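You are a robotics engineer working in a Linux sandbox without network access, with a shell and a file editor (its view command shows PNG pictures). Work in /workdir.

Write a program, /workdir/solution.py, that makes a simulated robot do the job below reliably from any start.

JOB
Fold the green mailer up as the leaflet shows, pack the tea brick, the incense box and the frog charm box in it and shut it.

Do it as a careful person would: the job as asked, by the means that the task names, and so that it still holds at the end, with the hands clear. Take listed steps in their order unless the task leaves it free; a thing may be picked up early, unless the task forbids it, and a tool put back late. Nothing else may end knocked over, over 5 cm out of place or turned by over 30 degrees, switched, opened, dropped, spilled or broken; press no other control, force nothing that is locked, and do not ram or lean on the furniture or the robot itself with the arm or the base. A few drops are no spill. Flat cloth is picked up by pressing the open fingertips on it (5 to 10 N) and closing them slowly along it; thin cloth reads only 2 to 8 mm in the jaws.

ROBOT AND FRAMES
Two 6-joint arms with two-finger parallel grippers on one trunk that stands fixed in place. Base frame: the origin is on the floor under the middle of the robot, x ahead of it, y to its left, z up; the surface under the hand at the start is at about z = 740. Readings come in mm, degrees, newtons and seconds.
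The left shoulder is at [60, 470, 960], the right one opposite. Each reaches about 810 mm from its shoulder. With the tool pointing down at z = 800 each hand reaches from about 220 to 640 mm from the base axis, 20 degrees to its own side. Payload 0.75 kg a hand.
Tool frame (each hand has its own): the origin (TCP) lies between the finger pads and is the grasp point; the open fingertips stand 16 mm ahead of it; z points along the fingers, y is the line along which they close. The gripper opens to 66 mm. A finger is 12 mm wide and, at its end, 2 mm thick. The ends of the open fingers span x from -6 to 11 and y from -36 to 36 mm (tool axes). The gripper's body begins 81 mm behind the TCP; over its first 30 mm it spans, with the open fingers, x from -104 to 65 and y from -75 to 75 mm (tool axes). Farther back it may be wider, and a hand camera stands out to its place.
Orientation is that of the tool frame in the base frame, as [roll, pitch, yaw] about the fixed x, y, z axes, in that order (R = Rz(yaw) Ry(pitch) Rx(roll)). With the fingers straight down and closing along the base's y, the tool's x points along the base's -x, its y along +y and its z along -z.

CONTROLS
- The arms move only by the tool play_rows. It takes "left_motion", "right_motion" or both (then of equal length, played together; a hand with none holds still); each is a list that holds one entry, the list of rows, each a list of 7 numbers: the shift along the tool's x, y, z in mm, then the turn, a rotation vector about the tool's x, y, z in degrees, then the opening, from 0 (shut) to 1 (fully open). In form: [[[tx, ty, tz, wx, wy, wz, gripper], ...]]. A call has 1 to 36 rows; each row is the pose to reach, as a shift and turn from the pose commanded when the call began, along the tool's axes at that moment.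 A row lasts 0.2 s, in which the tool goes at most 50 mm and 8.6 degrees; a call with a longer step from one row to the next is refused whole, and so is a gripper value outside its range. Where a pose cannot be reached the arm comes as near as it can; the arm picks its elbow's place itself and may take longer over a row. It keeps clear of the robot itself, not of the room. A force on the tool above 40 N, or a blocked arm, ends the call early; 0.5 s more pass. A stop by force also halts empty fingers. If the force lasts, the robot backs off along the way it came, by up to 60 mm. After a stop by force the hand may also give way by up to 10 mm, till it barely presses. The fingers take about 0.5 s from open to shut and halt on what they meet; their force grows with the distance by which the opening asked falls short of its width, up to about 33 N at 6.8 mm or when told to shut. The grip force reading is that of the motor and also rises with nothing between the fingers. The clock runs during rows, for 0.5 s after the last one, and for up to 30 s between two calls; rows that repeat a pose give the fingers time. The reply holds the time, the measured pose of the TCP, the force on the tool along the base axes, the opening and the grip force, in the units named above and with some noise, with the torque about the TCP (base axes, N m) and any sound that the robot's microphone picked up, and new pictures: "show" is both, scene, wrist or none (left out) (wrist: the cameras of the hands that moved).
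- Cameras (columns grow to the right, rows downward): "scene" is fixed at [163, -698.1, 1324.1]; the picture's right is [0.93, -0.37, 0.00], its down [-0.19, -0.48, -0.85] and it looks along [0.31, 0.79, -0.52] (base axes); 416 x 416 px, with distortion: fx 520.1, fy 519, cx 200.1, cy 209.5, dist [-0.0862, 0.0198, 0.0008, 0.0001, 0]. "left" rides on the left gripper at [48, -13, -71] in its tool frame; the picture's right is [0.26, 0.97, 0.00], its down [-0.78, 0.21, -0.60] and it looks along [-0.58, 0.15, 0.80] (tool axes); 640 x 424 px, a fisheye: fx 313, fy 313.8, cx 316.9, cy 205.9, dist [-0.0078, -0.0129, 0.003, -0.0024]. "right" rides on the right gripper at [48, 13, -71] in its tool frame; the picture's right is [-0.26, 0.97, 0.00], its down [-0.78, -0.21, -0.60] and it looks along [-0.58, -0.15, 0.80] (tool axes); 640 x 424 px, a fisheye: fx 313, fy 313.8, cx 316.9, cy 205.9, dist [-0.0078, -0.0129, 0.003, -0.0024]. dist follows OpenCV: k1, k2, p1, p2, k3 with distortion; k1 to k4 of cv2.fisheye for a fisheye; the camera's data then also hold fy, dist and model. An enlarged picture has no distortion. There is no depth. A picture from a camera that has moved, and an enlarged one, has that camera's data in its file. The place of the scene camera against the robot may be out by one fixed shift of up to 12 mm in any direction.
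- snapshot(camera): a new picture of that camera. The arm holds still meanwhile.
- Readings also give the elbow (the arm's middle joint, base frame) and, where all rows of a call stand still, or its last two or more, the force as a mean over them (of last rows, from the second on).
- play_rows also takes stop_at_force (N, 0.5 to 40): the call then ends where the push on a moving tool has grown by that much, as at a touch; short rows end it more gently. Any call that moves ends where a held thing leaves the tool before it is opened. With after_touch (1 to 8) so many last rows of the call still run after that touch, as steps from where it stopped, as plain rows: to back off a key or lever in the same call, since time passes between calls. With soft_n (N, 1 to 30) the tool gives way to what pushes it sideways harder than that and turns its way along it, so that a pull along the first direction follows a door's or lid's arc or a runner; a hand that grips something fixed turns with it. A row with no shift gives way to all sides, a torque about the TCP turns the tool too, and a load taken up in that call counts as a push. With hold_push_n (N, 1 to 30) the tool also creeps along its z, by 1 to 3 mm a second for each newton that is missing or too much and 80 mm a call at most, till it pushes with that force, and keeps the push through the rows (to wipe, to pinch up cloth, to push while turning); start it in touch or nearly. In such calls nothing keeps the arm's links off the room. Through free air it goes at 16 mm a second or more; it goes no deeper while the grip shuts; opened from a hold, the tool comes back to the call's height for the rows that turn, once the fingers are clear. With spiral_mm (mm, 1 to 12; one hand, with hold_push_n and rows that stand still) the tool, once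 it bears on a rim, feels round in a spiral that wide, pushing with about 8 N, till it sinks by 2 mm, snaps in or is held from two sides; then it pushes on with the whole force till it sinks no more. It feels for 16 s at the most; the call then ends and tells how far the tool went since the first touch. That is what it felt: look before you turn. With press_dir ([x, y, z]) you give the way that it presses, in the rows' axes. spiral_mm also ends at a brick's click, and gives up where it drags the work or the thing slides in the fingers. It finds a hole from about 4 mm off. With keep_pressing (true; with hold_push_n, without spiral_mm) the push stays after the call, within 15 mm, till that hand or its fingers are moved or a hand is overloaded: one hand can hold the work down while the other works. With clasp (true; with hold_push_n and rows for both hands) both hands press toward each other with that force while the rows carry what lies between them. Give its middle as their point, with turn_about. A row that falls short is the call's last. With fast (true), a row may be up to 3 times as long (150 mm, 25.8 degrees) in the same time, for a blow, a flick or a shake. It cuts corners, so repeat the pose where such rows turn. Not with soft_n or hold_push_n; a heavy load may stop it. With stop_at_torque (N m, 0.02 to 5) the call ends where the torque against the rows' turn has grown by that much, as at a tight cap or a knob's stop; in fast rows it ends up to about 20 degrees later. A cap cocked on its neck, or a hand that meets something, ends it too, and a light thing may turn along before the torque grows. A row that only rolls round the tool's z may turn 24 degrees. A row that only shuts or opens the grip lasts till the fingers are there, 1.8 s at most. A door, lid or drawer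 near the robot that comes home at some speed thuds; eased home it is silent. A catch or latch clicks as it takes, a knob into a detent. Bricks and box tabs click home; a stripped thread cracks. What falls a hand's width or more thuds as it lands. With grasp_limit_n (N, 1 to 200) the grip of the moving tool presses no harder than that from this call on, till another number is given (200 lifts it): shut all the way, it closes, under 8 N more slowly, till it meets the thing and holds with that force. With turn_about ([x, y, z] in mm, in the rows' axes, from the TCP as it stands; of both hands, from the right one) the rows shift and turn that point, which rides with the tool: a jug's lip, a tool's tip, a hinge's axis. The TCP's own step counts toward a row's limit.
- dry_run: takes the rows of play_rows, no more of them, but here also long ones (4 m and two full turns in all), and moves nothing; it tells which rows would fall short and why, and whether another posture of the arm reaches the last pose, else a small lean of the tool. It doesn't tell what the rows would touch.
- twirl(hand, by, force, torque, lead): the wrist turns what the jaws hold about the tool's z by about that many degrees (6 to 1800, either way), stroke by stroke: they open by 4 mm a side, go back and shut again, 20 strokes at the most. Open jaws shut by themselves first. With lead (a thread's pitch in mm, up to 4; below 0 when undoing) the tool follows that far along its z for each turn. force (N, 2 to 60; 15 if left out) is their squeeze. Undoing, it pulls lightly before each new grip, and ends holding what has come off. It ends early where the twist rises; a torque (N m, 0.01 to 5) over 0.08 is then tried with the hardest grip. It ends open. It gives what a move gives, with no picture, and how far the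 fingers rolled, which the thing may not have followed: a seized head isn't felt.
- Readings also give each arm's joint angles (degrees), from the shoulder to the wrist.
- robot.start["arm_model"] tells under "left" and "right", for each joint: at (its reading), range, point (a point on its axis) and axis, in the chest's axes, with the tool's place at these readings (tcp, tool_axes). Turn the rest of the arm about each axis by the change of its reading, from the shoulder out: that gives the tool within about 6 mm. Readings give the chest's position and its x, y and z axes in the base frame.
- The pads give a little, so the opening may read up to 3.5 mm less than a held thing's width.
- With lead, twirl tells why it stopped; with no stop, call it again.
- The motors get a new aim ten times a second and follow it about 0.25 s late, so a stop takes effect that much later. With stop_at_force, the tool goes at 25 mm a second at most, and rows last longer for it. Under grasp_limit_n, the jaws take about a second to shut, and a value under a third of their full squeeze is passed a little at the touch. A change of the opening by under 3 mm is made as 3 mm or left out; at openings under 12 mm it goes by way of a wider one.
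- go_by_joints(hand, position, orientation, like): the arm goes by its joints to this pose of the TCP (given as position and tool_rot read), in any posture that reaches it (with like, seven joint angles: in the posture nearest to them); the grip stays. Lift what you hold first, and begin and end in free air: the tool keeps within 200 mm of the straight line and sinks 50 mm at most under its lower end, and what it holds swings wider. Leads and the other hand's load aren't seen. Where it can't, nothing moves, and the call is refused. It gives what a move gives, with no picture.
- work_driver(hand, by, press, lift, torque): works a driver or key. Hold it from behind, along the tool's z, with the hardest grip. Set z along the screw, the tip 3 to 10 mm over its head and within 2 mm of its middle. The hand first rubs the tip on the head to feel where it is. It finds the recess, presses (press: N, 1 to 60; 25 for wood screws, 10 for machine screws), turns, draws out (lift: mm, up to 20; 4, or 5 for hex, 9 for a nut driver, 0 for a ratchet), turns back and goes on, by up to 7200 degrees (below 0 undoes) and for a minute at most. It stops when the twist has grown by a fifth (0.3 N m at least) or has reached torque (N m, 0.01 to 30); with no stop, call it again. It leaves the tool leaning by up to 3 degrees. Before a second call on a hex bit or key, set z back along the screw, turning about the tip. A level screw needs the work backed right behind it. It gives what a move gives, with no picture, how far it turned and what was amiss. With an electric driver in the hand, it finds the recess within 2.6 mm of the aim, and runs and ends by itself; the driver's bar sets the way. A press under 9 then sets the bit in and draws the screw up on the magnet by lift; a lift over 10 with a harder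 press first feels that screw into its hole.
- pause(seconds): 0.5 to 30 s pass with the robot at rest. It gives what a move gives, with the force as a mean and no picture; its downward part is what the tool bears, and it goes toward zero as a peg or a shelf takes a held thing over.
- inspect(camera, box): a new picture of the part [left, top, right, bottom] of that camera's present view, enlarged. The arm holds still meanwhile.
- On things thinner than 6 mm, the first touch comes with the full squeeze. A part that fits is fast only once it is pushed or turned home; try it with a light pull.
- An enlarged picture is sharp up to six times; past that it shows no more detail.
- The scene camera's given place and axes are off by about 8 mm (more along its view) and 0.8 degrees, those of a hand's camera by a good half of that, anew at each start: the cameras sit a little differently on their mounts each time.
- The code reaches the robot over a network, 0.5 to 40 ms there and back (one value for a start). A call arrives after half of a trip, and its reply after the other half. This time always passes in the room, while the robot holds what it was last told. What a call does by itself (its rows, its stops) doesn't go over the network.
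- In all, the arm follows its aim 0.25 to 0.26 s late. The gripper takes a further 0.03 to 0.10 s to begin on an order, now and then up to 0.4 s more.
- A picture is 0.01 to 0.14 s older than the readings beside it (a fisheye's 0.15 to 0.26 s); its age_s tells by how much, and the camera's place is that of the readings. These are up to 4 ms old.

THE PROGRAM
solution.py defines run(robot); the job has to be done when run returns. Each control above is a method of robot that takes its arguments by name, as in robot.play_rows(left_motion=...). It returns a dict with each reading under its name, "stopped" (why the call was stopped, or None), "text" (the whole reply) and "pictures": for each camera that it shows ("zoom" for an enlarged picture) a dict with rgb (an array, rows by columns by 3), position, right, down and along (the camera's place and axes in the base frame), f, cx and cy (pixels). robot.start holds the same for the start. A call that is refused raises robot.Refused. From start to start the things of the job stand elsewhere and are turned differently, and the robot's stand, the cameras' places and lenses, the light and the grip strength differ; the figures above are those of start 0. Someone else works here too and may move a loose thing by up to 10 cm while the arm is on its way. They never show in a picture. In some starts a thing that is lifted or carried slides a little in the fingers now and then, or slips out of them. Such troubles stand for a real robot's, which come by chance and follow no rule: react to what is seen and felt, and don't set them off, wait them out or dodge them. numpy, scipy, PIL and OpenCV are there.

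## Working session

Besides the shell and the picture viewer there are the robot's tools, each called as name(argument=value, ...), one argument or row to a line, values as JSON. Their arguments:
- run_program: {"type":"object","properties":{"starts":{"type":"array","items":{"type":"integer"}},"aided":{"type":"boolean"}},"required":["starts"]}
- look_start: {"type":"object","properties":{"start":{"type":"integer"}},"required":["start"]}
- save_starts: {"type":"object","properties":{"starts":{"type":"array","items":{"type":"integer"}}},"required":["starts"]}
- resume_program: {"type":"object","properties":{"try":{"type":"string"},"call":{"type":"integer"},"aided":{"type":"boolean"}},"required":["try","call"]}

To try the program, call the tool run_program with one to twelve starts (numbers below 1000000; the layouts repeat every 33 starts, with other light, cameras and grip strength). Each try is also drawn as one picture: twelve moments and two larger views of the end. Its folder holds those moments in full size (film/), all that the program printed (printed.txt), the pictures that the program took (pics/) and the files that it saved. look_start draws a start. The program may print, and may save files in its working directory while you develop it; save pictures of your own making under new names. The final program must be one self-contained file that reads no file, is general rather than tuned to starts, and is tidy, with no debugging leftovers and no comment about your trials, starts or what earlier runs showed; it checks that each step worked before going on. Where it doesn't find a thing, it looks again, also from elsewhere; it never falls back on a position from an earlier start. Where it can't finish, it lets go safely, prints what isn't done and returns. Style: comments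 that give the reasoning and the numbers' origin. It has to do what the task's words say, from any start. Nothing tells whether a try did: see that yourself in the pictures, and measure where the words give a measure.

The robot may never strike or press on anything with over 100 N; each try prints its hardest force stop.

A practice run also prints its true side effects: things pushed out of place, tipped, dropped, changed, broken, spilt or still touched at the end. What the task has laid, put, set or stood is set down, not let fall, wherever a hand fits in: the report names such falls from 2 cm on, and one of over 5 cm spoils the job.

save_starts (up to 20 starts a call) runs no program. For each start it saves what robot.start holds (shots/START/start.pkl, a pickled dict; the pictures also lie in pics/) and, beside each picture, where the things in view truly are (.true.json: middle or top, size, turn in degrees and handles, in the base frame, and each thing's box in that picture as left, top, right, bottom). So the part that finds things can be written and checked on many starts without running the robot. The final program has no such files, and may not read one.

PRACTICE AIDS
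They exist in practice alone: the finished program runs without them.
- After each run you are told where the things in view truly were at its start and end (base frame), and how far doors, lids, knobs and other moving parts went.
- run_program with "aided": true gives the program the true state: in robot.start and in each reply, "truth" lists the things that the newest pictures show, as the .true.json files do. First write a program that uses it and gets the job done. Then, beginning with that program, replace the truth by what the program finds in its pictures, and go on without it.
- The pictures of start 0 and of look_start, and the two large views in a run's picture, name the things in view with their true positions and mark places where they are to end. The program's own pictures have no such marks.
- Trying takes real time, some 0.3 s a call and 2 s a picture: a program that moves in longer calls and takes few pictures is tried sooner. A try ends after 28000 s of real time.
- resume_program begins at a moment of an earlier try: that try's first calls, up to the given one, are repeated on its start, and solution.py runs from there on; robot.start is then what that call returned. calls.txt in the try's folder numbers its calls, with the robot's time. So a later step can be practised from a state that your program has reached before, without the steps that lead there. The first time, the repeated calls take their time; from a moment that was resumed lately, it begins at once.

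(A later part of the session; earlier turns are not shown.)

```bash
cd /workdir; cut -c1-200 runs/082_start1/trace.txt
```

```text
331 # raising the side walls and rolling them in 1 stage 0 [0, 0] m 402 3 1 
331      choose (90, 0) 32.0
335      pin [12. 10.  3.] [ 0.2  0.1 -1. ] 18.2
340      press [ 7.  9. 23.]
346      press [ 0. -0.  4.]
349    loaded at 22 207 4 miss -0.9 3.5 -0.4 F -1 5 14 gap 39.0 | oF 2 1 22 | m 402.2 3.0 0.8 0.0 
351    up at 19 110 133 miss -3.8 -5.2 -1.6 F 0 -0 -1 gap 0.0 | oF 2 0 22 | m 402.2 2.8 0.7 0.0 
356 # raising the side walls and rolling them in 1 stage 0 [1, 0] m 401 3 1 
356      choose (90, 0) 32.0
362      press [ 3. -1. 12.]
365    loaded at 22 207 5 miss -0.9 4.0 -0.8 F -2 10 8 gap 38.7 | oF -1 -5 22 | m 401.8 2.6 0.5 0.0 
367    up at 18 111 131 miss -5.1 -5.1 -2.4 F 2 -2 0 gap 0.0 | oF -0 -3 23 | m 401.6 2.0 0.2 0.0 
372 # raising the side walls and rolling them in 1 stage 0 [2, 0] m 401 2 0 
372      choose (90, 0) 32.0
378      press [ 2. -2.  7.]
381    loaded at 20 206 5 miss -1.0 3.0 -0.7 F -2 9 7 gap 41.9 | oF 4 3 25 | m 401.6 1.8 0.2 0.0 
383    up at 15 109 129 miss -6.0 -5.3 -4.0 F 0 -0 -1 gap 0.0 | oF 4 0 22 | m 401.8 1.6 0.1 0.0 T+=5
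388 # raising the side walls and rolling them in 1 stage 0 [3, 0] m 401 2 0 
388 TROUBLE Trouble('raising the side walls and rolling them in') ['trial:1826', 'make_sides:1694', 'achieve:1615']
```

```bash
cd /workdir/src && python3 - <<'EOF'
s=open('g_fold.py').read()
old=s[s.index("        self.go(arm, *(start.moved(rise(a), push=min((a - first) / 4"):s.index("        self.peek('up')")]
print(old)
EOF
cat > t2.py <<'EOF'
def trial(b):
    go=b.go
    def slow(arm,*poses,**k):
        if len(poses)>30 and not k:
            for i in (3,6,8,10,12,14,16,19,22,26):
                go(arm,*poses[slow.i:i]); slow.i=i; b.seen={}; b.peek(i)
            raise KeyError
        go(arm,*poses,**k)
    slow.i=0; b.go=slow
    b.make_sides()
EOF
ST=081/fold_ears ./mk.sh t2.py 2>/dev/null
```

```text
        self.go(arm, *(start.moved(rise(a), push=min((a - first) / 4, preload / 5) * flap.along(a + 90) - preload * flap.along(.6 * a))
                       for a in [*angles[angles < top], top]))
```

resume_program(
  try="081_start1",
  call=330,
  aided=true,
)

```text
start 1: the program ran to its end; ended at 1034 s after 29 calls; force stops 0; side effects: post box is still touched; picture: runs/083_start1/film.png
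truly, at the start (base frame, mm): green mailer middle [355.0, 115.0, 741.0], turned -117.0 degrees; tea brick middle [559.0, 344.0, 748.0], turned 152.0 degrees; green mailer inside top [358.0, 113.0, 743.0], turned -117.0 degrees; incense box middle [499.0, -146.0, 748.0], turned -55.0 degrees; frog charm box middle [588.0, -175.0, 748.0], turned -116.0 degrees; green mailer right lid wing middle [457.0, -50.0, 741.0], turned to 0.0 degrees (shut 90.0, open 0.0); green mailer right back ear middle [380.0, -18.0, 741.0], turned to 0.0 degrees (shut 90.0, open 0.0); green mailer right inner wall middle [267.0, -59.0, 741.0], turned to -0.0 degrees (shut 90.0, open 0.0); green mailer right wall top middle [284.0, -27.0, 741.0], turned to -0.0 degrees (shut 90.0, open 0.0); green mailer right outer wall middle [300.0, 6.0, 741.0], turned to -0.0 degrees (shut 90.0, open 0.0); green mailer lid middle [504.0, 40.0, 741.0], turned to -0.0 degrees (shut 90.0, open 0.0); green mailer back wall middle [430.0, 77.0, 741.0], turned to -0.0 degrees (shut 90.0, open 0.0); green mailer left front ear middle [329.0, 248.0, 741.0], turned to -0.0 degrees (shut 90.0, open 0.0); green mailer left outer wall middle [410.0, 224.0, 741.0], turned to -0.0 degrees (shut 90.0, open 0.0); green mailer tuck flap middle [574.0, 5.0, 741.0], turned to -0.0 degrees (shut 90.0, open 0.0); green mailer left wall top middle [426.0, 257.0, 741.0], turned to -0.0 degrees (shut 90.0, open 0.0)
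truly, at the end (base frame, mm): green mailer middle [403.0, 3.0, 741.0], turned -90.0 degrees; tea brick middle [559.0, 344.0, 748.0], turned 152.0 degrees; green mailer inside top [407.0, 3.0, 743.0], turned -90.0 degrees; incense box middle [504.0, -286.0, 748.0], turned 1.0 degrees; frog charm box middle [292.0, -268.0, 748.0], turned -90.0 degrees; green mailer back wall middle [463.0, 4.0, 774.0], turned to 72.7 degrees (shut 90.0, open 0.0); green mailer front wall middle [340.0, 3.0, 772.0], turned to 68.8 degrees (shut 90.0, open 0.0); green mailer left back ear middle [441.0, 88.0, 779.0], turned to 90.5 degrees (shut 90.0, open 0.0); green mailer left front ear middle [361.0, 87.0, 779.0], turned to 92.3 degrees (shut 90.0, open 0.0); green mailer right back ear middle [442.0, -81.0, 779.0], turned to 91.5 degrees (shut 90.0, open 0.0); green mailer left inner wall middle [401.0, 198.0, 742.0], turned to -0.4 degrees (shut 90.0, open 0.0); green mailer left wall top middle [401.0, 162.0, 742.0], turned to -0.4 degrees (shut 90.0, open 0.0); green mailer left lid wing middle [486.0, 105.0, 852.0], turned to 0.1 degrees (shut 90.0, open 0.0); green mailer right front ear middle [362.0, -81.0, 779.0], turned to 92.8 degrees (shut 90.0, open 0.0); green mailer left outer wall middle [402.0, 125.0, 742.0], turned to 0.7 degrees (shut 90.0, open 0.0); green mailer lid middle [487.0, 4.0, 852.0], turned to 0.3 degrees (shut 90.0, open 0.0)
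truly, parts that move: green mailer right lid wing turns from 90 (shut) to 0 (open) degrees: 0 at the start, 0 to 0.1 on the way, 0.1 at the end; green mailer right back ear turns from 90 (shut) to 0 (open) degrees: 0 at the start, 0 to 91.5 on the way, 91.5 at the end; green mailer right inner wall turns from 90 (shut) to 0 (open) degrees: -0 at the start, -0 to 0.1 on the way, 0.1 at the end; green mailer right wall top turns from 90 (shut) to 0 (open) degrees: -0 at the start, -0 to 0.2 on the way, 0.2 at the end; green mailer right outer wall turns from 90 (shut) to 0 (open) degrees: -0 at the start, -0 to -0 on the way, 0 at the end; green mailer lid turns from 90 (shut) to 0 (open) degrees: -0 at the start, -0 to 0.3 on the way, 0.3 at the end; green mailer back wall turns from 90 (shut) to 0 (open) degrees: -0 at the start, -0 to 72.7 on the way, 72.7 at the end; green mailer left front ear turns from 90 (shut) to 0 (open) degrees: -0 at the start, -0 to 92.3 on the way, 92.3 at the end
FAIL 359 KeyError()
```

```bash
cd /workdir; cut -c1-260 runs/083_start1/trace.txt | sed 's/front=.*FE-=[0-9]*//'
```

```text
331 # raising the side walls and rolling them in 1 stage 0 [0, 0] m 402 3 1 
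331      choose (90, 0) 32.0
335      pin [12. 10.  3.] [ 0.2  0.1 -1. ] 18.2
340      press [ 7. 10. 23.]
346      press [ 1. -0.  4.]
349    loaded at 23 206 5 miss -0.5 4.1 -0.7 F -2 7 12 gap 39.0 | oF -1 -5 21 | m 402.6 3.4 0.3 0.0 
350    3 at 23 206 5 miss -0.4 3.6 -1.9 F -1 6 -1 gap 39.0 | oF -0 -5 22 | m 402.6 3.4 0.3 0.0  BE-=92
351    6 at 23 206 12 miss -0.6 3.9 -1.1 F -0 6 -1 gap 39.0 | oF -1 -5 22 | m 402.6 3.4 0.3 0.0  BE-=92
352    8 at 23 205 18 miss -0.4 3.6 -0.9 F -1 6 0 gap 39.0 | oF -0 -4 22 | m 402.6 3.2 0.3 0.0  BE-=92
353    10 at 23 203 25 miss -0.6 3.0 -1.8 F -1 6 0 gap 39.0 | oF -1 -4 22 | m 402.6 3.2 0.3 0.0  BE-=92
354    12 at 23 201 35 miss -0.1 2.2 0.4 F 0 4 0 gap 38.7 | oF -0 -3 24 | m 402.6 3.2 0.3 0.0  BE-=92
355    14 at 23 198 42 miss -0.6 1.5 -1.1 F -3 6 0 gap 38.7 | oF -0 -4 23 | m 402.6 3.2 0.3 0.0  BE-=92
356    16 at 22 190 52 miss -1.8 -4.8 1.1 F 2 -1 -1 gap 19.2 | oF -1 -3 23 | m 402.6 3.2 0.4 0.0  BE-=92
357    19 at 20 185 63 miss -2.9 -4.7 1.7 F 0 0 -0 gap 0.0 | oF 1 -3 23 | m 402.6 3.2 0.4 0.0  BE-=92
358    22 at 21 181 74 miss -2.0 -3.5 1.4 F -1 2 -1 gap 0.0 | oF 0 -3 22 | m 402.6 3.2 0.4 0.0  BE-=92
359    26 at 21 172 87 miss -2.8 -4.1 0.7 F 1 -0 -1 gap 0.0 | oF 1 -3 24 | m 402.6 3.2 0.4 0.0  BE-=92
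359 TROUBLE KeyError() ['trial:1833', 'make_sides:1694', 'achieve:1619', '<lambda>:1695', 'scoop:1078', 'slow:1830']
```

```bash
cd /workdir && cut -c1-360 runs/083_start1/trace.txt | tail -12 | sed 's/.*| m//' | head -11
```

```text
 402.6 3.4 0.3 0.0 
 402.6 3.4 0.3 0.0 front=69 back=73 FE+=92 BE+=90 FE-=93 BE-=92
 402.6 3.4 0.3 0.0 front=69 back=73 FE+=92 BE+=90 S+=2 FE-=93 BE-=92
 402.6 3.2 0.3 0.0 front=69 back=73 FE+=92 BE+=90 S+=2 T+=4 I+=4 FE-=93 BE-=92
 402.6 3.2 0.3 0.0 front=69 back=73 FE+=92 BE+=90 T+=8 I+=8 FE-=93 BE-=92
 402.6 3.2 0.3 0.0 front=69 back=73 FE+=92 BE+=90 S+=3 T+=10 I+=10 FE-=93 BE-=92
 402.6 3.2 0.3 0.0 front=69 back=73 FE+=92 BE+=90 S+=3 T+=13 I+=12 FE-=93 BE-=92
 402.6 3.2 0.4 0.0 front=69 back=73 FE+=92 BE+=90 FE-=93 BE-=92
 402.6 3.2 0.4 0.0 front=69 back=73 FE+=92 BE+=90 FE-=93 BE-=92
 402.6 3.2 0.4 0.0 front=69 back=73 FE+=92 BE+=90 FE-=93 BE-=92
 402.6 3.2 0.4 0.0 front=69 back=73 FE+=92 BE+=90 FE-=93 BE-=92
```

```bash
cd /workdir && for r in 071 072 075 076; do echo == $r; cut -c1-210 runs/${r}_start22/printed.txt | grep -vE "choose|press \[|pin \[" | head -42; done | cut -c1-200 | head -110
```

```text
== 071
front held at 9.7 297.8 265.6 miss -0.0 -1.0 1.0 F -0 0 -1 gap 29.3 0.1 | oF -0 -1 6 | m 388.4 8.1 -1.0 0.0 back=88.6
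stop at -26.0 62.0 87.9 miss -1.0 1.1 -1.9 F -2 0 -0 gap 0.0 22.5 | oF -0 -0 7 | m 388.4 8.0 -1.0 0.0 
flat at -25.7 60.9 74.8 miss -0.7 0.9 -1.2 F -3 2 1 gap 0.0 23.3 | oF -0 -1 6 | m 388.4 8.0 -1.0 0.0 
(0, -5, -8) at -30.6 59.8 64.8 miss -5.6 1.8 -8.2 F -1 2 3 gap 0.0 23.6 | oF -0 -1 7 | m 388.4 8.0 -1.0 0.0 FE+=92.2
(0, -8, -16) at -31.2 58.9 64.4 miss -6.2 0.9 -8.6 F -3 5 8 gap 0.0 23.0 | oF 1 -1 6 | m 388.4 8.0 -1.0 0.0 
(0, -6, -24) at -31.1 59.0 64.3 miss -6.1 1.0 -8.7 F -3 6 17 gap 0.0 22.9 | oF 1 0 5 | m 388.1 8.0 -1.2 0.0 
raised at -23.6 162.7 117.3 miss 1.4 -0.4 -2.0 F 4 -1 -2 gap 0.0 23.5 | oF 0 -0 5 | m 388.2 8.1 -1.3 0.0 I+=42.4
over at -1.7 83.9 23.6 miss -1.7 0.6 -1.7 F -1 1 -1 gap 16.2 0.0 | oF -0 -1 6 | m 388.1 8.0 -1.2 0.0 FE+=86.8 BE+=86.9
squeezed at -1.3 83.9 23.8 miss -1.3 0.6 -1.5 F 1 -1 0 gap 2.2 16.7 | oF -0 -1 6 | m 388.6 7.9 -1.6 0.0 FE+=89.5
down at -1.4 84.5 23.4 miss -1.4 1.1 -2.0 F 0 0 21 gap 2.2 17.1 | oF 1 2 4 | m 388.4 7.6 -1.7 0.0 FE+=88.6
open at 1.9 84.6 25.2 miss 1.9 1.2 -0.1 F -2 2 0 gap 33.1 0.0 | oF -0 1 5 | m 388.9 7.6 -1.9 0.0 
lifted at 1.1 82.7 117.7 miss 1.1 -0.6 2.4 F 3 -3 -0 gap 33.1 0.0 | oF 0 0 6 | m 388.7 7.6 -1.8 0.0 
12 at -1.0 87.2 65.4 miss -1.0 4.2 -4.6 F 2 -1 2 gap 0.0 24.0 | oF -0 0 6 | m 388.9 7.6 -1.9 0.0 
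21 at -5.9 91.7 52.0 miss -5.9 8.7 -18.0 F 0 -1 2 gap 0.0 24.0 | oF 1 0 6 | m 388.9 7.6 -1.9 0.0 
side own -0,-0,3 oth 1,1,0 m 389 9 -2 0 | 
end own 0,-1,0 oth -1,-1,2 m 389 9 -2 0 | 
== 072
2 at -24.7 176.9 35.1 miss 0.3 3.1 -1.4 F -3 1 -0 gap 0.0 24.5 | oF -0 0 7 | m 388.4 8.0 -1.0 0.0 front=90.8 back=88.6 FE+=90.2 S+=3.1 T+=4.7 I+=60.4 FE-=89.4 BE-=89.4 S-=89.6 T-=90.2 I-=89.2
k2 own 0,3,-1 oth 1,-1,-2 m 388 8 -1 0 | 
3 at -25.5 173.9 40.2 miss -0.5 3.5 -3.6 F -1 1 -2 gap 0.0 24.2 | oF -0 -1 7 | m 388.4 8.0 -1.0 0.0 BE+=85.3 S+=6.0
4 at -24.9 168.7 47.9 miss 0.1 2.3 -2.9 F 0 1 -1 gap 0.0 23.5 | oF 1 -1 7 | m 388.4 8.0 -1.0 0.0 S+=10.4 T+=5.7 I+=62.4
5 at -25.1 163.7 55.2 miss -0.1 1.9 -2.2 F -0 2 -2 gap 0.0 23.5 | oF 0 -0 7 | m 388.4 8.0 -1.0 0.0 S+=12.8 T+=6.7 I+=67.1
k5 own -0,2,-2 oth 1,-1,-2 m 388 8 -1 0 | 
6 at -25.5 159.1 60.6 miss -0.5 2.4 -3.0 F -1 1 -1 gap 0.0 23.8 | oF -0 -1 6 | m 388.4 8.0 -1.0 0.0 S+=11.6 T+=7.9 I+=74.0
7 at -24.6 153.2 68.6 miss 0.4 2.2 -0.8 F 1 1 1 gap 0.0 23.2 | oF -1 -0 7 | m 388.4 8.0 -1.0 0.0 T+=8.8 I+=79.5
8 at -24.8 146.1 74.2 miss 0.2 1.2 -0.3 F -0 2 0 gap 0.0 24.0 | oF 0 -0 6 | m 388.4 8.0 -1.0 0.0 S+=10.4 T+=9.7 I+=84.9
k8 own 0,1,-0 oth 1,-1,-2 m 388 8 -1 0 | 
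9 at -24.2 140.1 78.1 miss 0.8 1.9 -1.1 F -1 0 1 gap 0.0 24.2 | oF -0 -1 6 | m 388.4 8.0 -1.0 0.0 S+=9.7 I+=89.5
10 at -26.1 131.6 83.0 miss -1.1 0.3 -0.3 F -2 1 -0 gap 0.0 23.6 | oF -0 -1 6 | m 388.4 8.0 -1.0 0.0 S+=0.1 T+=-0.3 I+=47.1
11 at -26.3 124.8 86.3 miss -1.3 0.8 -0.4 F -2 1 0 gap 0.0 24.1 | oF -0 0 5 | m 388.4 8.0 -1.0 0.0 
12 at -26.2 117.1 90.2 miss -1.2 0.7 0.7 F -2 1 0 gap 0.0 23.8 | oF -1 -0 7 | m 388.4 8.0 -1.0 0.0 
13 at -26.6 110.9 90.9 miss -1.6 2.2 -0.7 F -2 1 0 gap 0.0 24.0 | oF -0 -1 6 | m 388.4 8.0 -1.0 0.0 
== 075
FAIL 485 Trouble('the left hand cannot make its stroke') ['trial:1449', 'make_side:1210', 'sweep:768']
ERR own -0,1,2 oth -0,1,1 m 387 8 -1 0 | S+=28.7 T+=0.8
== 076
front held at 10.1 298.8 266.3 miss -0.6 0.5 1.7 F 1 -0 0 gap 53.0 0.0 | oF 1 3 7 | m 385.2 8.1 -1.3 0.0 
up at -26.7 168.4 23.9 miss -1.7 1.5 -0.5 F -1 1 0 gap 0.0 24.9 | oF 3 3 7 | m 385.1 8.0 -1.2 0.0 S+=28.6 T+=0.8
half at -25.9 143.2 64.6 miss -0.9 1.5 -1.4 F -2 2 -0 gap 0.0 24.8 | oF 2 2 7 | m 385.1 8.0 -1.2 0.0 S+=44.5
stop at -25.2 69.3 84.6 miss -0.2 1.9 -0.9 F -1 2 1 gap 0.0 24.6 | oF 2 2 7 | m 385.1 8.0 -1.2 0.0 BE+=90.1 S+=90.4 T+=7.5 I+=61.2
flat at -24.7 60.6 78.0 miss 0.3 0.6 2.0 F -2 1 3 gap 0.0 24.8 | oF 2 2 7 | m 385.1 8.0 -1.2 0.0 T+=10.5 I+=80.0
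(0, -5, -8) at -25.7 57.1 75.2 miss -0.7 -0.9 2.2 F -2 3 8 gap 0.0 24.8 | oF 2 1 7 | m 385.1 8.0 -1.2 0.0 T+=29.2 I+=66.2
(0, -8, -16) at -25.8 57.0 75.2 miss -0.8 -1.0 2.2 F 1 3 13 gap 0.0 24.7 | oF 2 1 7 | m 385.1 8.0 -1.2 0.0 
(0, -6, -24) at -25.8 57.9 69.8 miss -0.8 -0.1 -3.2 F 0 2 16 gap 0.0 24.3 | oF 1 1 6 | m 385.1 8.0 -1.2 0.0 S+=85.9 T+=84.8 I+=36.1
raised own 1,2,-0 oth -1,-1,-4 m 385 8 -1 0 | S+=46.4 T+=42.5 I+=43.5
stood at 2.8 99.3 61.6 miss 0.4 3.5 -0.1 F -1 3 -0 gap 64.0 0.0 | oF 2 1 6 | m 385.1 8.0 -1.2 0.0 S+=78.0 T+=56.9 I+=51.4
caught at 1.1 72.3 52.8 miss -0.2 2.3 -0.5 F -0 1 -1 gap 44.3 0.7 | oF 1 1 6 | m 385.1 8.0 -1.2 0.0 S+=83.5 I+=63.1
over at 1.5 79.2 29.6 miss 1.5 -4.1 4.2 F -1 -0 5 gap 17.2 8.9 | oF 1 -0 8 | m 385.1 8.0 -1.2 0.0 S+=90.3 T+=77.3 I+=91.2
squeezed at 1.5 80.1 29.7 miss 1.5 -3.2 4.4 F -3 3 8 gap 15.2 13.2 | oF 1 1 5 | m 385.1 7.7 -1.3 0.0 T+=73.3 I+=97.8
! 521 ['heard: click']
down at 0.3 83.8 22.2 miss 0.3 0.5 -3.2 F 5 -6 18 gap 8.6 14.3 | oF 0 -1 7 | m 385.1 7.7 -1.3 0.0 FE+=89.5 T+=80.3 I+=100.0
open at -0.2 84.1 22.2 miss -0.2 0.8 -3.2 F 1 -4 -2 gap 32.6 0.0 | oF 0 -1 7 | m 384.9 8.0 -1.2 0.0 
lifted at -0.4 83.9 116.2 miss -0.4 0.6 0.8 F 1 -2 -0 gap 32.6 0.0 | oF -0 -2 8 | m 384.9 8.0 -1.2 0.0 
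12 at 0.7 81.9 72.6 miss 0.7 -1.1 2.6 F 2 -3 10 gap 0.0 24.7 | oF 0 0 7 | m 384.9 8.0 -1.2 0.0 
21 at 0.8 82.0 72.2 miss 0.8 -1.0 2.2 F 3 -4 16 gap 0.0 24.6 | oF 1 0 7 | m 384.9 8.0 -1.2 0.0 S+=89.6 T+=85.1 I+=94.2
side own 2,1,3 oth 1,1,-2 m 385 8 -1 0 | 
end own 0,1,1 oth 0,-1,1 m 385 8 -1 0 | 
```

```bash
cd /workdir && for r in 059 067 068 069 070; do echo == $r; cut -c1-230 runs/${r}_start22/printed.txt | grep -vE "choose|press \[|pin \[" | sed -E 's/ miss [-0-9. ]*F/ F/; s/\| oF[^|]*\| m [-0-9.]* [-0-9.]* [-0-9.]* [-0-9.]*//' | tail -22; done | cut -c1-150
```

```text
== 059
touch at 0.5 82.7 72.2 F 1 -1 1 gap 0.0 25.7  front=66.7 FE+=89.1 BE+=89.1 S+=89.3 T+=79.0 I+=100.2 FE-=68.9 BE-=69.2
4 at 0.4 82.7 72.2 F -0 -1 2 gap 0.0 24.9  
! 341 ['heard: click']
8 at 0.4 82.7 72.0 F 1 -0 4 gap 0.0 25.0  T+=80.7 I+=98.6
12 at 0.4 82.7 72.0 F 2 -2 10 gap 0.0 24.8  
16 at 0.3 83.0 71.9 F -0 2 10 gap 0.0 24.9  T+=82.0 I+=97.4
20 at -0.1 83.0 71.2 F 1 -0 15 gap 0.0 24.4  T+=85.4 I+=94.0
25 at 0.0 82.8 71.1 F -2 4 20 gap 0.0 25.0  T+=87.1 I+=92.3
off at 2.5 82.6 131.0 F 1 -1 -1 gap 0.0 25.0  
   pin (0, -110) [-0.3  0.6 -0.7]
pinch at -65.9 40.1 40.2 F 1 -2 -3 gap 1.8 32.0  
0 at -65.5 39.9 41.2 F -3 2 -1 gap 3.0 32.0  front=68.3 T+=85.4 I+=94.0
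3 at -60.8 41.2 41.2 F -5 2 0 gap 6.1 31.8  front=70.0 T+=80.6 I+=98.7
6 at -56.2 41.9 39.8 F -7 6 1 gap 10.0 32.2  front=71.0 T+=76.6 I+=102.6
9 at -54.8 41.4 40.1 F -8 8 1 gap 11.2 31.6  T+=73.9 I+=105.2
left at -50.0 39.6 112.0 F 1 -1 0 gap 33.2 0.1  T+=73.0 I+=106.1
end own 1,-0,3 oth 3,-3,-1 m 395 1 -4 0 | 
== 067
front held at 10.2 301.2 265.4 F 0 -0 0 gap 66.0 0.1  front=92.0 back=85.2
raised at 1.6 147.7 151.4 F -0 1 -1 gap 66.0 0.2  
over at 0.2 83.1 23.0 F 4 -4 -0 gap 16.2 0.0  T+=-0.2
squeezed at -0.0 83.6 23.1 F 1 -0 0 gap 1.9 32.2  FE+=90.3 BE+=89.7
open at 0.6 83.7 23.2 F 4 -5 -1 gap 32.9 0.0  BE+=85.3
lifted at 0.8 81.9 117.3 F 1 -2 -1 gap 32.9 0.0  
8 at -1.1 85.8 68.5 F -2 2 0 gap 0.0 24.8  
16 at -4.5 88.1 59.3 F 1 -1 2 gap 0.0 25.2  
side own -0,-1,0 oth 0,1,-2 m 388 8 -2 0 | front=86.2
loaded at 22.9 204.9 5.3 F -2 13 12 gap 48.2 5.6  
up at 15.9 159.9 61.9 F -3 7 0 gap 2.5 20.8  S-=15.3 T-=50.0 I-=20.1
rest own 0,-0,1 oth -0,-0,-0 m 388 8 -1 0 | S-=0.1 T-=20.6 I-=9.3
front held at 24.6 319.1 264.6 F 1 -1 0 gap 65.8 0.1  front=90.4 back=84.5
raised at -1.6 151.2 150.5 F -1 1 -3 gap 66.0 0.2  front=91.4 T-=22.0 I-=10.7
! 401 ['stopped in row 22 (right hand): the held thing left the tool; the commanded pose is now the measured one']
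over at 4.9 84.2 29.5 F 1 -0 -4 gap 14.4 3.5  FE-=89.5 BE-=89.5 S-=89.5 T-=72.7 I-=100.2
squeezed at 5.5 86.2 29.9 F 0 4 1 gap 8.2 31.8  T-=68.7 I-=111.3
open at 3.1 82.2 30.5 F 1 -2 -2 gap 33.4 0.7  S-=88.5 T-=64.7 I-=93.9
lifted at 2.1 81.8 128.0 F -1 3 -2 gap 33.2 0.0  BE-=88.7 S-=50.5 T-=41.5 I-=60.2
8 at 1.5 80.9 80.2 F 0 -0 1 gap 0.0 25.2  S-=49.8 T-=45.4 I-=67.8
16 at -0.1 82.5 73.6 F 1 -1 7 gap 0.0 25.2  BE-=87.9 S-=48.1 T-=47.9 I-=71.3
side own 3,-2,14 oth 4,3,9 m 389 7 -1 0 | front=86.2 T-=41.4 I-=60.1
== 068
42 22.0 10.7
r1 at 0.2 72.2 63.4 F -0 2 1 gap 49.4 0.0  S-=86.7 T-=79.8 I-=23.4
! 403 ['stopped in row 9 (right hand): the held thing left the tool; the commanded pose is now the measured one']
r2 at 4.6 75.9 43.3 F -1 5 -2 gap 35.6 2.3  BE-=90.1 S-=87.8 I-=60.5
! 408 ['stopped in row 9 (right hand): the held thing left the tool; the commanded pose is now the measured one']
over at 5.8 84.7 30.5 F 1 4 -1 gap 14.6 5.9  FE-=89.4 S-=89.4 T-=74.1 I-=98.0
squeezed at 6.0 86.8 30.1 F 0 5 3 gap 8.6 15.2  S-=90.4 T-=69.1 I-=110.8
8 at 6.0 86.9 30.1 F 4 -0 13 gap 8.6 15.1  
16 at 6.1 86.9 30.0 F 2 2 16 gap 8.6 14.1  T-=70.3 I-=109.7
22 at 5.7 87.3 27.9 F 3 1 18 gap 8.6 15.2  T-=76.1 I-=104.2
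28 at 4.3 87.6 22.9 F 5 -1 17 gap 8.8 15.4  T-=78.2 I-=102.1
open at 0.4 85.4 23.3 F -0 1 -2 gap 32.6 0.0  S-=89.7
lifted at 1.3 82.5 118.7 F 1 -2 1 gap 32.6 0.0  
end own 1,-1,3 oth -0,-1,-1 m 388 8 -1 0 | 
== 069
touch at 0.4 82.3 72.1 F 1 -2 1 gap 0.0 25.5  front=90.9 lid=1.1 FE+=90.2 BE+=85.3 FE-=89.5 BE-=89.5 W-=1.3 S-=89.7 T-=77.7 I-=101.6
4 at 0.5 82.3 72.1 F -0 0 2 gap 0.0 25.3  
8 at 0.4 82.4 71.8 F 2 -3 5 gap 0.0 24.8  
! 439 ['heard: click']
12 at 0.4 82.7 71.4 F -1 2 7 gap 0.0 25.3  T-=80.4 I-=98.9
16 at 0.4 82.8 71.1 F 1 1 12 gap 0.0 25.1  T-=83.3 I-=96.0
20 at 0.5 82.8 70.5 F 1 -3 13 gap 0.0 24.8  T-=89.5 I-=89.9
off at -9.4 87.7 119.1 F -0 -0 -1 gap 0.0 25.5  T-=90.2 I-=89.1
end own -1,-1,0 oth 0,1,1 m 388 8 -1 0 | tuck=6.7 I+=41.1
== 070
front held at 9.7 297.8 265.6 F -0 0 -1 gap 29.3 0.1  back=88.7
raised at 0.1 131.4 146.0 F 1 -1 0 gap 56.5 0.1  T+=1.4
! 474 ['stopped in row 19 (left hand): the held thing left the tool; the commanded pose is now the measured one']
over at 1.2 81.5 25.0 F 4 -6 -1 gap 16.4 0.7  BE+=90.2 S+=90.4 T+=45.5 I+=125.7
squeezed at 1.2 84.0 24.4 F 2 -0 0 gap 8.4 16.5  T+=56.7 I+=122.5
down at 0.8 84.2 23.8 F 6 -6 18 gap 8.3 16.0  T+=60.6 I+=119.1
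open at -2.3 82.3 23.4 F 3 -3 -2 gap 32.8 0.7  FE+=89.4 S+=89.4 T+=48.6 I+=115.1
lifted at 1.2 83.3 117.1 F 1 -0 -1 gap 32.8 0.0  T+=32.3 I+=72.0
12 at 0.8 82.2 71.4 F -1 1 8 gap 0.0 24.8  BE+=89.3 S+=47.8 T+=34.8 I+=85.9
21 at 0.8 82.3 71.3 F 1 -2 19 gap 0.0 24.7  FE+=88.6
side own -0,1,1 oth -1,1,-2 m 388 10 -1 0 | T+=32.2 I+=71.9
end own -0,-1,1 oth -1,0,1 m 388 10 -1 0 | 
b own -0,-1,1 oth -1,0,1 m 388 10 -1 0 | 
```

```bash
cd /workdir
cd src && python3 - <<'EOF'
s=open('c_card.py').read()
s=s.replace("SIDE_FLAP = Flap(SIDE_CREASES[:1], ('inner', 1), (22, INNER_END))","INNER_FLAP = Flap([('top', 1)], ('inner', 1), (22, INNER_END))")
open('c_card.py','w').write(s)
s=open('j_plan.py').read()
a=s.index("                         (lambda n: self.scoop(SIDE_FLAP"); b=s.index("                         (lambda _: self.roll_side()")
s=s[:a]+"""                         (lambda n: self.scoop(INNER_FLAP, 72, [(12, 10), (6, 0), (6, -20), (0, -20)], 4 + .6 * n),
                          self.bent_by(15, *SIDE_CREASES[1:])),
                         (lambda _: self.lift_by(Flap([('top', 1)], ('inner', 1), (-10, INNER_END)), ('side', 1), 75,
                                                 [BASE_POINTS] * 2, 0), self.bent_by(18, ('side', 1))),
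"""+s[b:]
s=s.replace("""        if self.fold('back') < 75:
            self.achieve('standing the back wall up', (lambda _: self.stand_back_wall(), self.bent_by(70, 'back')))

    def make_sides(self):
""","""
    def make_sides(self):
        self.achieve('standing the back wall up', (lambda _: self.stand_back_wall(), self.bent_by(81, 'back')))
""")
open('j_plan.py','w').write(s)
EOF
grep -v "stops so far" ../runs/081_start3/trace.txt | awk '/mark ears/{f=1} f' | head -16 | cut -c1-170; grep -v "stops so far" ../runs/081_start7/trace.txt | awk '/mark ears/{f=1} f' | head -4 | cut -c1-170; for s in 0 1 3 7 17 23 26; do grep -o "back=[0-9]*" ../runs/081_start$s/trace.txt | tr '\n' ' '; echo; done
```

```text
304 == mark ears t 896.7
304 # standing the back wall up -1 stage 0 [0] m 414 2 4 
304 # sliding the mailer into place -1 stage 0 [0] m 414 2 4 
307      slide [  0. 175.   4.] [ 0.  0. -1.]
308      slide [   0. -175.    4.] [ 0.  0. -1.]
312    slid at -6 174 4 miss -0.6 0.2 -0.1 F 7 -1 13 gap 0.0 | oF 9 1 12 | m 401.7 0.7 1.0 0.0 
317 # sliding the mailer into place 1 stage 1 [1] m 398 -1 1 
317      choose (210, -12) 23.4
317      pin [  0. -40.   3.] [ 0.2 -0.  -1. ] 10.4
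322      press [ 5.  6. 21.]
327    there at 44 117 114 miss 2.0 0.9 1.0 F 5 -0 -0 gap 0.0 | oF 3 4 20 | m 402.7 -0.1 1.1 0.0 back=93 lid=4 W-=9
332 # standing the back wall up -1 stage 1 [1] m 398 -1 1 back=86 lid=1
332 == mark fold_ears t 981.6
332 # raising the side walls and rolling them in 1 stage 0 [0, 0, 0, 0] m 398 -1 1 
332      choose (90, 0) 32.0
336      pin [6. 0. 3.] [ 0.2 -0.  -1. ] 10.8
369 == mark ears t 1062.3
369 # standing the back wall up -1 stage 1 [0] m 399 3 0 
369 == mark fold_ears t 1062.3
369 # raising the side walls and rolling them in 1 stage 0 [0, 0, 0, 0] m 399 3 0 
back=115 back=54 back=141 back=145 back=148 back=150 back=86 back=80 back=78 back=71 back=75 back=73 back=81 back=85 
back=116 back=55 back=141 back=145 back=148 back=150 back=86 back=80 back=70 back=73 back=76 back=74 back=84 back=86 
back=115 back=54 back=140 back=144 back=147 back=149 back=85 back=79 back=72 back=69 back=93 back=86 back=84 
back=115 back=54 back=140 back=144 back=147 back=149 back=85 back=79 back=70 back=72 back=78 back=85 back=81 back=91 back=85 
back=116 back=54 back=141 back=145 back=148 back=150 back=86 back=79 back=69 back=71 back=78 back=84 back=81 
back=115 back=54 back=140 back=144 back=147 back=150 back=85 back=80 back=78 back=71 back=73 back=81 back=80 back=88 back=84 back=86 
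back=114 back=53 back=141 back=146 back=149 back=151 back=86 back=80 back=70 back=74 back=72 back=79 back=86 back=83 back=87 
```

```bash
cd /workdir/src && python3 - <<'EOF'
s=open('g_fold.py').read()
a=s.index("    def roll_strokes(self):"); b=s.index("    def roll_side(self):")
s=s[:a]+'''    def roll_strokes(self):
        """Poses in which a finger stands the side up, and those in which the inner finger then takes the inner wall
        down into the box while the outer one comes in behind the side wall."""
        def pose(side, curl, reach, clear):
            top, lean = min(.9 * curl, 80), np.interp(side + curl, (90, 140, 195, 235), (10, 20, 20, 0))
            point = self.spot(('inner', 1), vec(0, INNER + reach, -1.5), zip(SIDE_CREASES, (side, top, curl - top)))
            outside = self.spot(('side', 1), vec(0, TOP, -clear), {('side', 1): side})
            grip = np.clip((outside - point)[1] / cos(lean) / 66, 0, 1)
            return finger_at(point, turn(-12 * Y) @ upright(180, 0, lean), Y, grip)
        first, curl = self.fold(('side', 1)) - 5, self.fold(*SIDE_CREASES[1:])
        sides = [first, *steps(first, 90, 5)]
        if curl < 75:
            # The push is close to the fold, where it bends the fold least. It begins with the flank on the panel's end.
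            rise = [pose(a, np.interp(a, (first, 70), (curl, 62)), 10, 12) for a in sides]
            rise = [rise[0].moved(vec(0, 42, 75)), rise[0].moved(vec(0, 42, 0)), *rise]
            rise += [pose(90, 62 + 16 * k, 10 + 10 * k, 12) for k in (.3, .7, 1)] + [pose(90, 80, 22, c) for c in (8, 4, 1.5)]
            curl = 80
        else:
            # An inner wall that already points down would jam on the ears, so the outer finger does the lifting.
            folds = [self.spot(('side', 1), vec(0, TOP - np.interp(a, (55, 90), (2, 12)), -1.5), {('side', 1): a}) for a in sides]
            rise, curl = [finger_at(fold, pose(90, 90, 0, 0).axes, -Y) for fold in folds], 100
            rise = [rise[0].moved(vec(0, 14, 50)), rise[0].moved(12 * Y), *rise]
        return rise, [pose(90, a, np.interp(a, (80, 115, 180), (22, 36, 44)), 1.5) for a in steps(curl, 176, 5)]

'''+s[b:]
s=s.replace("""        self.go(arm, *rise, speed=10)
        self.peek('stood')
""","""        self.go(arm, *rise[:-6], speed=10)
        self.peek('stood')
        self.go(arm, *rise[-6:], speed=10)
        self.peek('caught')
""")
open('g_fold.py','w').write(s)
EOF
sed -i 's/for sh in ((33,0,0),(47,45,60))/for sh in ((37,38,2),)/' t3.py; L=1 python3 dry.py t3.py | cut -c1-80
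cat > t2.py <<'EOF'
def trial(b):
    if not b.T and 'STATE' not in globals():
        b.mailer=Mailer(*SQUARE_PLACE,{'front':70,'back':76,'lid':0,'tuck':15,**{(w+' ear',s):92 for w in('front','back') for s in(1,-1)}}); b.station=SQUARE_PLACE
    for step in(b.make_sides,b.pack,b.close_lid)[:3 if b.T else 1]:
        step(); b.mark(step.__name__)
EOF
grep -n "self.expect({\*\*dict.fromkeys(flap.creases, 15)" g_fold.py; sed -i "s/self.expect({\*\*dict.fromkeys(flap.creases, 15), crease: set_after(top)})/self.expect({**dict.fromkeys(flap.creases, set_after(80)), crease: set_after(top)})/; s/self.expect(dict.fromkeys(flap.creases, 85 if forces else 78))/self.expect(dict.fromkeys(flap.creases, 85))/" g_fold.py; L=1 python3 dry.py t2.py
```

```text
0 196 127 | 0.20 -0.17 -0.96 0.00 [('39 13 111 0 41 -142', 41)]
0 154 52 | 0.20 -0.17 -0.96 0.00 [('44 26 108 -2 31 -135', 31)]
0 145 62 | 0.20 -0.17 -0.96 0.07 [('45 25 106 -2 33 -134', 33)]
0 135 70 | 0.20 -0.22 -0.95 0.17 [('45 24 106 1 33 -137', 33)]
0 124 74 | 0.20 -0.27 -0.94 0.26 [('45 24 105 5 31 -141', 31)]
1 112 76 | 0.20 -0.32 -0.93 0.34 [('45 25 105 10 29 -145', 29), ('45 25 105 -170
1 101 76 | 0.20 -0.34 -0.92 0.39 [('45 26 104 12 29 -146', 29), ('45 26 104 -168
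1 88 75 | 0.20 -0.34 -0.92 0.43 [('47 27 102 11 29 -144', 29), ('47 27 102 -169 
1 84 73 | 0.20 -0.34 -0.92 0.57 [('47 28 101 11 29 -144', 29), ('47 28 101 -169 
1 79 71 | 0.20 -0.34 -0.92 0.60 [('47 29 100 10 29 -143', 29), ('47 29 100 -170 
1 76 72 | 0.20 -0.34 -0.92 0.50 [('48 29 99 10 30 -142', 30), ('48 29 99 -170 -3
1 73 66 | 0.20 -0.34 -0.92 0.57 [('48 30 99 10 29 -142', 29), ('48 30 99 -170 -2
1 72 61 | 0.20 -0.34 -0.92 0.64 [('48 31 99 10 28 -142', 28), ('48 31 99 -170 -2
1 70 55 | 0.20 -0.31 -0.93 0.68 [('49 32 97 6 30 -138', 30), ('49 32 97 -174 -30
1 70 50 | 0.20 -0.23 -0.95 0.67 [('50 34 93 -1 35 -130', 35)]
1 71 46 | 0.21 -0.15 -0.97 0.63 [('52 36 90 -6 40 -125', 40), ('52 36 90 174 -40
0 72 42 | 0.21 -0.06 -0.98 0.58 [('53 38 86 -10 46 -121', 46), ('53 38 86 170 -4
0 74 38 | 0.21 0.00 -0.98 0.51 [('54 40 83 -13 50 -119', 45), ('54 40 83 167 -50
0 77 33 | 0.21 0.00 -0.98 0.44 [('54 40 84 -13 49 -118', 45), ('54 40 84 167 -49
0 80 29 | 0.21 0.00 -0.98 0.34 [('54 40 85 -13 49 -118', 45), ('54 40 85 167 -49
0 83 26 | 0.21 0.00 -0.98 0.24 [('53 40 86 -13 48 -118', 45), ('53 40 86 167 -48
layout 1 ok cpu 0 sim 0 calls 0
286:        self.expect({**dict.fromkeys(flap.creases, 15), crease: set_after(top)})
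      ease/deck/hand/table/leaf/low y left [ 67 163  50 202 207   0] right [ 67 163  50 201 207   0]
# standing the back wall up 1 0 [0] t 6.6
     choose (210, 0) 28.3
     pin [  0. -40.   3.] [ 0.2 -0.  -1. ] 10.6
     press [ 0.  0. 24.]
      ease/deck/hand/table/leaf/low y right [ 37  71  50  80 159 -63] left [ 17 175  50  74  32   0]
# standing the back wall up 1 1 [1] t 51.1
# raising the side walls and rolling them in 1 0 [0, 0, 0] t 51.1
     choose (90, 0) 32.0
     pin [6. 0. 3.] [ 0.2 -0.  -1. ] 12.9
     press [ 0.  0. 26.]
     press [0. 0. 8.]
      ease/deck/hand/table/leaf/low y right [ 29  71  50  80 153 -63] left [  33  122   28   77  131 -266]
# raising the side walls and rolling them in 1 1 [1, 0, 0] t 105.6
     choose (-90, 0) 32.0
     pin [  6. -40.   3.] [ 0.2 -0.  -1. ] 12.9
     press [ 0.  0. 24.]
      ease/deck/hand/table/leaf/low y right [ 29  77  50  80 153 -63] left [  32  151   37   70  120 -261]
# raising the side walls and rolling them in 1 2 [1, 1, 0] t 139.9
     choose (90, 0, -46) 14.4
     side True 32
      ease/deck/hand/table/leaf/low y right [ 15  42  50  56 153 -63] left [  28   76   22  103  170 -108]
# raising the side walls and rolling them in 1 3 [1, 1, 1] t 257.1
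# raising the side walls and rolling them in -1 0 [0, 0, 0] t 257.1
     choose (90, 0) 32.0
     pin [6. 0. 3.] [ 0.2 -0.  -1. ] 4.9
     press [ 0.  0. 26.]
     press [0. 0. 8.]
      ease/deck/hand/table/leaf/low y left [ 21  54  50  80 153 -23] right [  33  121   28   77  131 -266]
# raising the side walls and rolling them in -1 1 [1, 0, 0] t 318.1
     choose (-90, 0) 32.0
     pin [  6. -40.   3.] [ 0.2 -0.  -1. ] 4.9
     press [ 0.  0. 24.]
     pin [  6. -40.   3.] [ 0.2 -0.  -1. ] 4.9
     press [ 0.  0. 24.]
      ease/deck/hand/table/leaf/low y left [ 29  77  50  80 153 -63] right [  32  151   37   70  120 -261]
# raising the side walls and rolling them in -1 2 [1, 1, 0] t 361.5
     choose (90, 0, -40) 15.6
     side True 31
      ease/deck/hand/table/leaf/low y left [ 29  64  46  79 153 -63] right [  28   76   13  103  170 -108]
# raising the side walls and rolling them in -1 3 [1, 1, 1] t 475.1
layout 1 ok cpu 15 sim 475 calls 155
```

```bash
cd /workdir/src && ST=081/fold_ears ./mk.sh t2.py 2>/dev/null; cat > ../dev/tr.sh <<'EOF'
#!/bin/bash
# tr.sh run_start [pattern]: compact trace
sed -E 's/ \| m [-0-9.]+ [-0-9.]+ [-0-9.]+ 0\.0/ |/; s/raising the side walls and rolling them in/sides/' /workdir/runs/$1/trace.txt | grep -vE "stops so far|  press \[|choose|  pin \[" | grep -E "${2:-.}" | cut -c1-${W:-170}
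EOF
chmod +x ../dev/tr.sh
```

```text
(no output)
```

resume_program(
  try="081_start1",
  call=330,
  aided=true,
)

```text
start 1: the program ran to its end; ended at 1253 s after 99 calls; force stops 0; side effects: post box front is still touched; picture: runs/084_start1/film.png
truly, at the start (base frame, mm): green mailer middle [355.0, 115.0, 741.0], turned -117.0 degrees; tea brick middle [559.0, 344.0, 748.0], turned 152.0 degrees; green mailer inside top [358.0, 113.0, 743.0], turned -117.0 degrees; incense box middle [499.0, -146.0, 748.0], turned -55.0 degrees; frog charm box middle [588.0, -175.0, 748.0], turned -116.0 degrees; green mailer right lid wing middle [457.0, -50.0, 741.0], turned to 0.0 degrees (shut 90.0, open 0.0); green mailer right back ear middle [380.0, -18.0, 741.0], turned to 0.0 degrees (shut 90.0, open 0.0); green mailer right inner wall middle [267.0, -59.0, 741.0], turned to -0.0 degrees (shut 90.0, open 0.0); green mailer right wall top middle [284.0, -27.0, 741.0], turned to -0.0 degrees (shut 90.0, open 0.0); green mailer right outer wall middle [300.0, 6.0, 741.0], turned to -0.0 degrees (shut 90.0, open 0.0); green mailer lid middle [504.0, 40.0, 741.0], turned to -0.0 degrees (shut 90.0, open 0.0); green mailer back wall middle [430.0, 77.0, 741.0], turned to -0.0 degrees (shut 90.0, open 0.0); green mailer left front ear middle [329.0, 248.0, 741.0], turned to -0.0 degrees (shut 90.0, open 0.0); green mailer left outer wall middle [410.0, 224.0, 741.0], turned to -0.0 degrees (shut 90.0, open 0.0); green mailer tuck flap middle [574.0, 5.0, 741.0], turned to -0.0 degrees (shut 90.0, open 0.0); green mailer left wall top middle [426.0, 257.0, 741.0], turned to -0.0 degrees (shut 90.0, open 0.0)
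truly, at the end (base frame, mm): green mailer middle [401.0, 4.0, 742.0], turned -89.0 degrees; tea brick middle [559.0, 344.0, 748.0], turned 152.0 degrees; green mailer inside top [405.0, 4.0, 743.0], turned -89.0 degrees; incense box middle [504.0, -286.0, 748.0], turned 1.0 degrees; frog charm box middle [292.0, -268.0, 748.0], turned -90.0 degrees; green mailer front wall middle [350.0, 3.0, 775.0], turned to 90.5 degrees (shut 90.0, open 0.0); green mailer right front ear middle [374.0, -80.0, 773.0], turned to 92.8 degrees (shut 90.0, open 0.0); green mailer left lid wing middle [459.0, 106.0, 856.0], turned to 0.1 degrees (shut 90.0, open 0.0); green mailer right back ear middle [433.0, -80.0, 775.0], turned to 91.4 degrees (shut 90.0, open 0.0); green mailer left front ear middle [371.0, 88.0, 773.0], turned to 90.6 degrees (shut 90.0, open 0.0); green mailer left back ear middle [431.0, 90.0, 775.0], turned to 87.4 degrees (shut 90.0, open 0.0); green mailer lid middle [460.0, 5.0, 857.0], turned to 1.1 degrees (shut 90.0, open 0.0); green mailer right outer wall middle [402.0, -118.0, 742.0], turned to 0.5 degrees (shut 90.0, open 0.0); green mailer back wall middle [454.0, 4.0, 775.0], turned to 85.0 degrees (shut 90.0, open 0.0); green mailer tuck flap middle [463.0, 5.0, 936.0], turned to 6.0 degrees (shut 90.0, open 0.0); green mailer right lid wing middle [461.0, -97.0, 857.0], turned to 1.4 degrees (shut 90.0, open 0.0)
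truly, parts that move: green mailer right lid wing turns from 90 (shut) to 0 (open) degrees: 0 at the start, 0 to 8.2 on the way, 1.4 at the end; green mailer right back ear turns from 90 (shut) to 0 (open) degrees: 0 at the start, 0 to 91.5 on the way, 91.4 at the end; green mailer right inner wall turns from 90 (shut) to 0 (open) degrees: -0 at the start, -0 to 0.1 on the way, 0.1 at the end; green mailer right wall top turns from 90 (shut) to 0 (open) degrees: -0 at the start, -0 to 0.2 on the way, 0.2 at the end; green mailer right outer wall turns from 90 (shut) to 0 (open) degrees: -0 at the start, -0 to 0.5 on the way, 0.5 at the end; green mailer lid turns from 90 (shut) to 0 (open) degrees: -0 at the start, -0 to 3.4 on the way, 1.1 at the end; green mailer back wall turns from 90 (shut) to 0 (open) degrees: -0 at the start, -0 to 92.7 on the way, 85 at the end; green mailer left front ear turns from 90 (shut) to 0 (open) degrees: -0 at the start, -0 to 93.4 on the way, 90.6 at the end
FAIL 429 IndexError('list index out of range')
```

```bash
cd /workdir; dev/tr.sh 084_start1
```

```text
331 # standing the back wall up -1 stage 0 [0] m 402 3 1 
342    there at 44 117 116 miss 1.9 1.0 3.0 F -2 1 0 gap 0.0 | oF 2 1 22 | back=93 lid=3 W-=8
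347 # standing the back wall up -1 stage 1 [1] m 402 3 1 back=87 lid=2
347 # sides 1 stage 0 [0, 0, 0] m 402 3 1 
366    loaded at 21 207 4 miss -1.1 4.3 -0.9 F -2 7 11 gap 38.4 | oF 0 -3 30 | 
367    up at 17 150 71 miss -4.4 -2.7 -2.6 F 0 -1 -1 gap 0.0 | oF 1 -3 29 | I+=20
372 # sides 1 stage 1 [1, 0, 0] m 402 2 0 W-=1
374    cam at -10 144 52 miss 0.1 1.9 -1.4 F 0 0 0 gap 46.4 | oF -1 -2 28 | I+=15
375    pinched at -9 165 50 miss 0.8 -0.0 0.4 F 0 -1 -1 gap 0.0 | oF -1 -2 28 | 
382    pulled at -11 106 115 miss -1.0 0.3 -0.3 F -3 3 -2 gap 0.0 | oF 5 6 22 | 
386 # sides 1 stage 2 [1, 1, 0] m 403 3 0 
397    front held at -39 206 236 miss 2.1 -0.1 1.5 F 0 -0 0 gap 63.7 | oF -1 2 10 | front=90 back=84
401    stood at 1 89 74 miss 0.0 1.0 -1.0 F 0 -1 0 gap 29.1 | oF -0 1 11 | 
402    caught at -1 77 71 miss -2.5 1.1 -1.1 F -1 1 -1 gap 33.0 | oF -1 0 11 | 
403    over at 1 71 54 miss -0.8 1.3 -1.2 F 1 0 -2 gap 43.8 | oF -1 1 11 | 
404    over at 0 73 42 miss -0.2 0.6 0.6 F -1 2 -1 gap 37.8 | oF -1 1 11 | 
405    over at 0 81 28 miss 0.4 0.8 -1.5 F -0 1 -2 gap 23.0 | oF -2 0 10 | 
406    over at 2 82 26 miss 1.5 -1.3 -0.1 F 1 -1 -1 gap 16.3 | oF -1 0 11 | 
407    squeezed at 1 82 27 miss 1.2 -1.5 0.3 F 2 -2 -1 gap 2.2 | oF -1 -0 11 | BE+=93
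408    down at 1 83 26 miss 1.3 0.0 -0.5 F 3 -1 21 gap 2.2 | oF 2 4 8 | BE+=91
420    12 at -1 85 64 miss -1.4 2.3 -5.9 F 0 -0 1 gap 0.0 | oF -0 0 10 | FE+=91 BE+=87
421    21 at -6 90 52 miss -6.0 7.4 -17.7 F 1 -2 1 gap 0.0 | oF -0 1 10 | 
422    27 at -10 95 44 miss -9.8 11.5 -25.6 F 0 0 2 gap 0.0 | oF -0 -0 10 | 
424      side True 0
427 # sides 1 stage 2 [1, 1, 1] m 400 4 1 
429 TROUBLE IndexError('list index out of range') ['trial:1829', 'make_sides:1693', 'achieve:1619', '<lambda>:1698', 'roll_side:1273', 'go:711']
```

```bash
cd /workdir && ls runs | tail -4 && python3 - <<'EOF'
import pickle
L=pickle.load(open('runs/084_start1/log.pkl','rb'))
for e in L:
    if 362<=e['n']<=386:
        t={x['name'].replace('green mailer ',''):x.get('now') for x in e.get('truth') or []}
        print(e['n'],e['control'],len(t),[t.get(k) for k in('left outer wall','left wall top','left inner wall')],e.get('left_finger_gap'),e.get('left_finger_force'))
EOF
```

```text
081_start7
082_start1
083_start1
084_start1
362 play_rows 16 [0.0, 0.3, 0.1] 65.9 0.2
363 play_rows 16 [0.0, 0.3, 0.1] 65.6 0.0
364 play_rows 16 [-0.0, 0.0, 0.1] 41.6 1.8
365 play_rows 16 [0.0, 0.0, 0.1] 41.3 1.0
366 play_rows 16 [0.0, 0.0, 0.1] 38.4 2.8
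367 play_rows 16 [0.1, -1.0, 20.4] 0.0 7.7
368 play_rows 16 [0.1, -1.0, 20.4] 65.9 0.1
369 play_rows 16 [None, -1.0, 20.4] 65.9 0.0
370 play_rows 16 [0.1, None, None] 65.9 0.1
371 play_rows 16 [0.1, None, None] 65.9 0.1
372 snapshot 16 [0.1, None, None] None None
373 play_rows 16 [0.1, -1.0, 20.4] 46.4 0.0
374 play_rows 16 [0.2, -1.6, 15.2] 46.4 0.1
375 play_rows 16 [0.2, -1.6, 15.2] 0.0 25.8
376 play_rows 16 [0.2, -1.6, 15.2] 0.0 25.8
377 play_rows 16 [0.2, -1.6, 15.2] 0.0 25.5
378 play_rows 16 [0.2, -1.6, 15.2] 0.0 26.0
379 play_rows 16 [0.2, -1.6, 15.2] 0.0 25.5
380 play_rows 16 [0.2, -1.6, 15.2] 0.0 25.9
381 play_rows 16 [0.2, -1.6, 15.2] 0.0 26.2
382 play_rows 16 [0.2, None, None] 0.0 26.2
383 play_rows 16 [0.2, -1.6, 15.2] 52.8 0.1
384 play_rows 16 [None, None, None] 52.8 0.1
385 play_rows 16 [None, None, None] 63.7 0.0
386 snapshot 16 [None, None, None] None None
```

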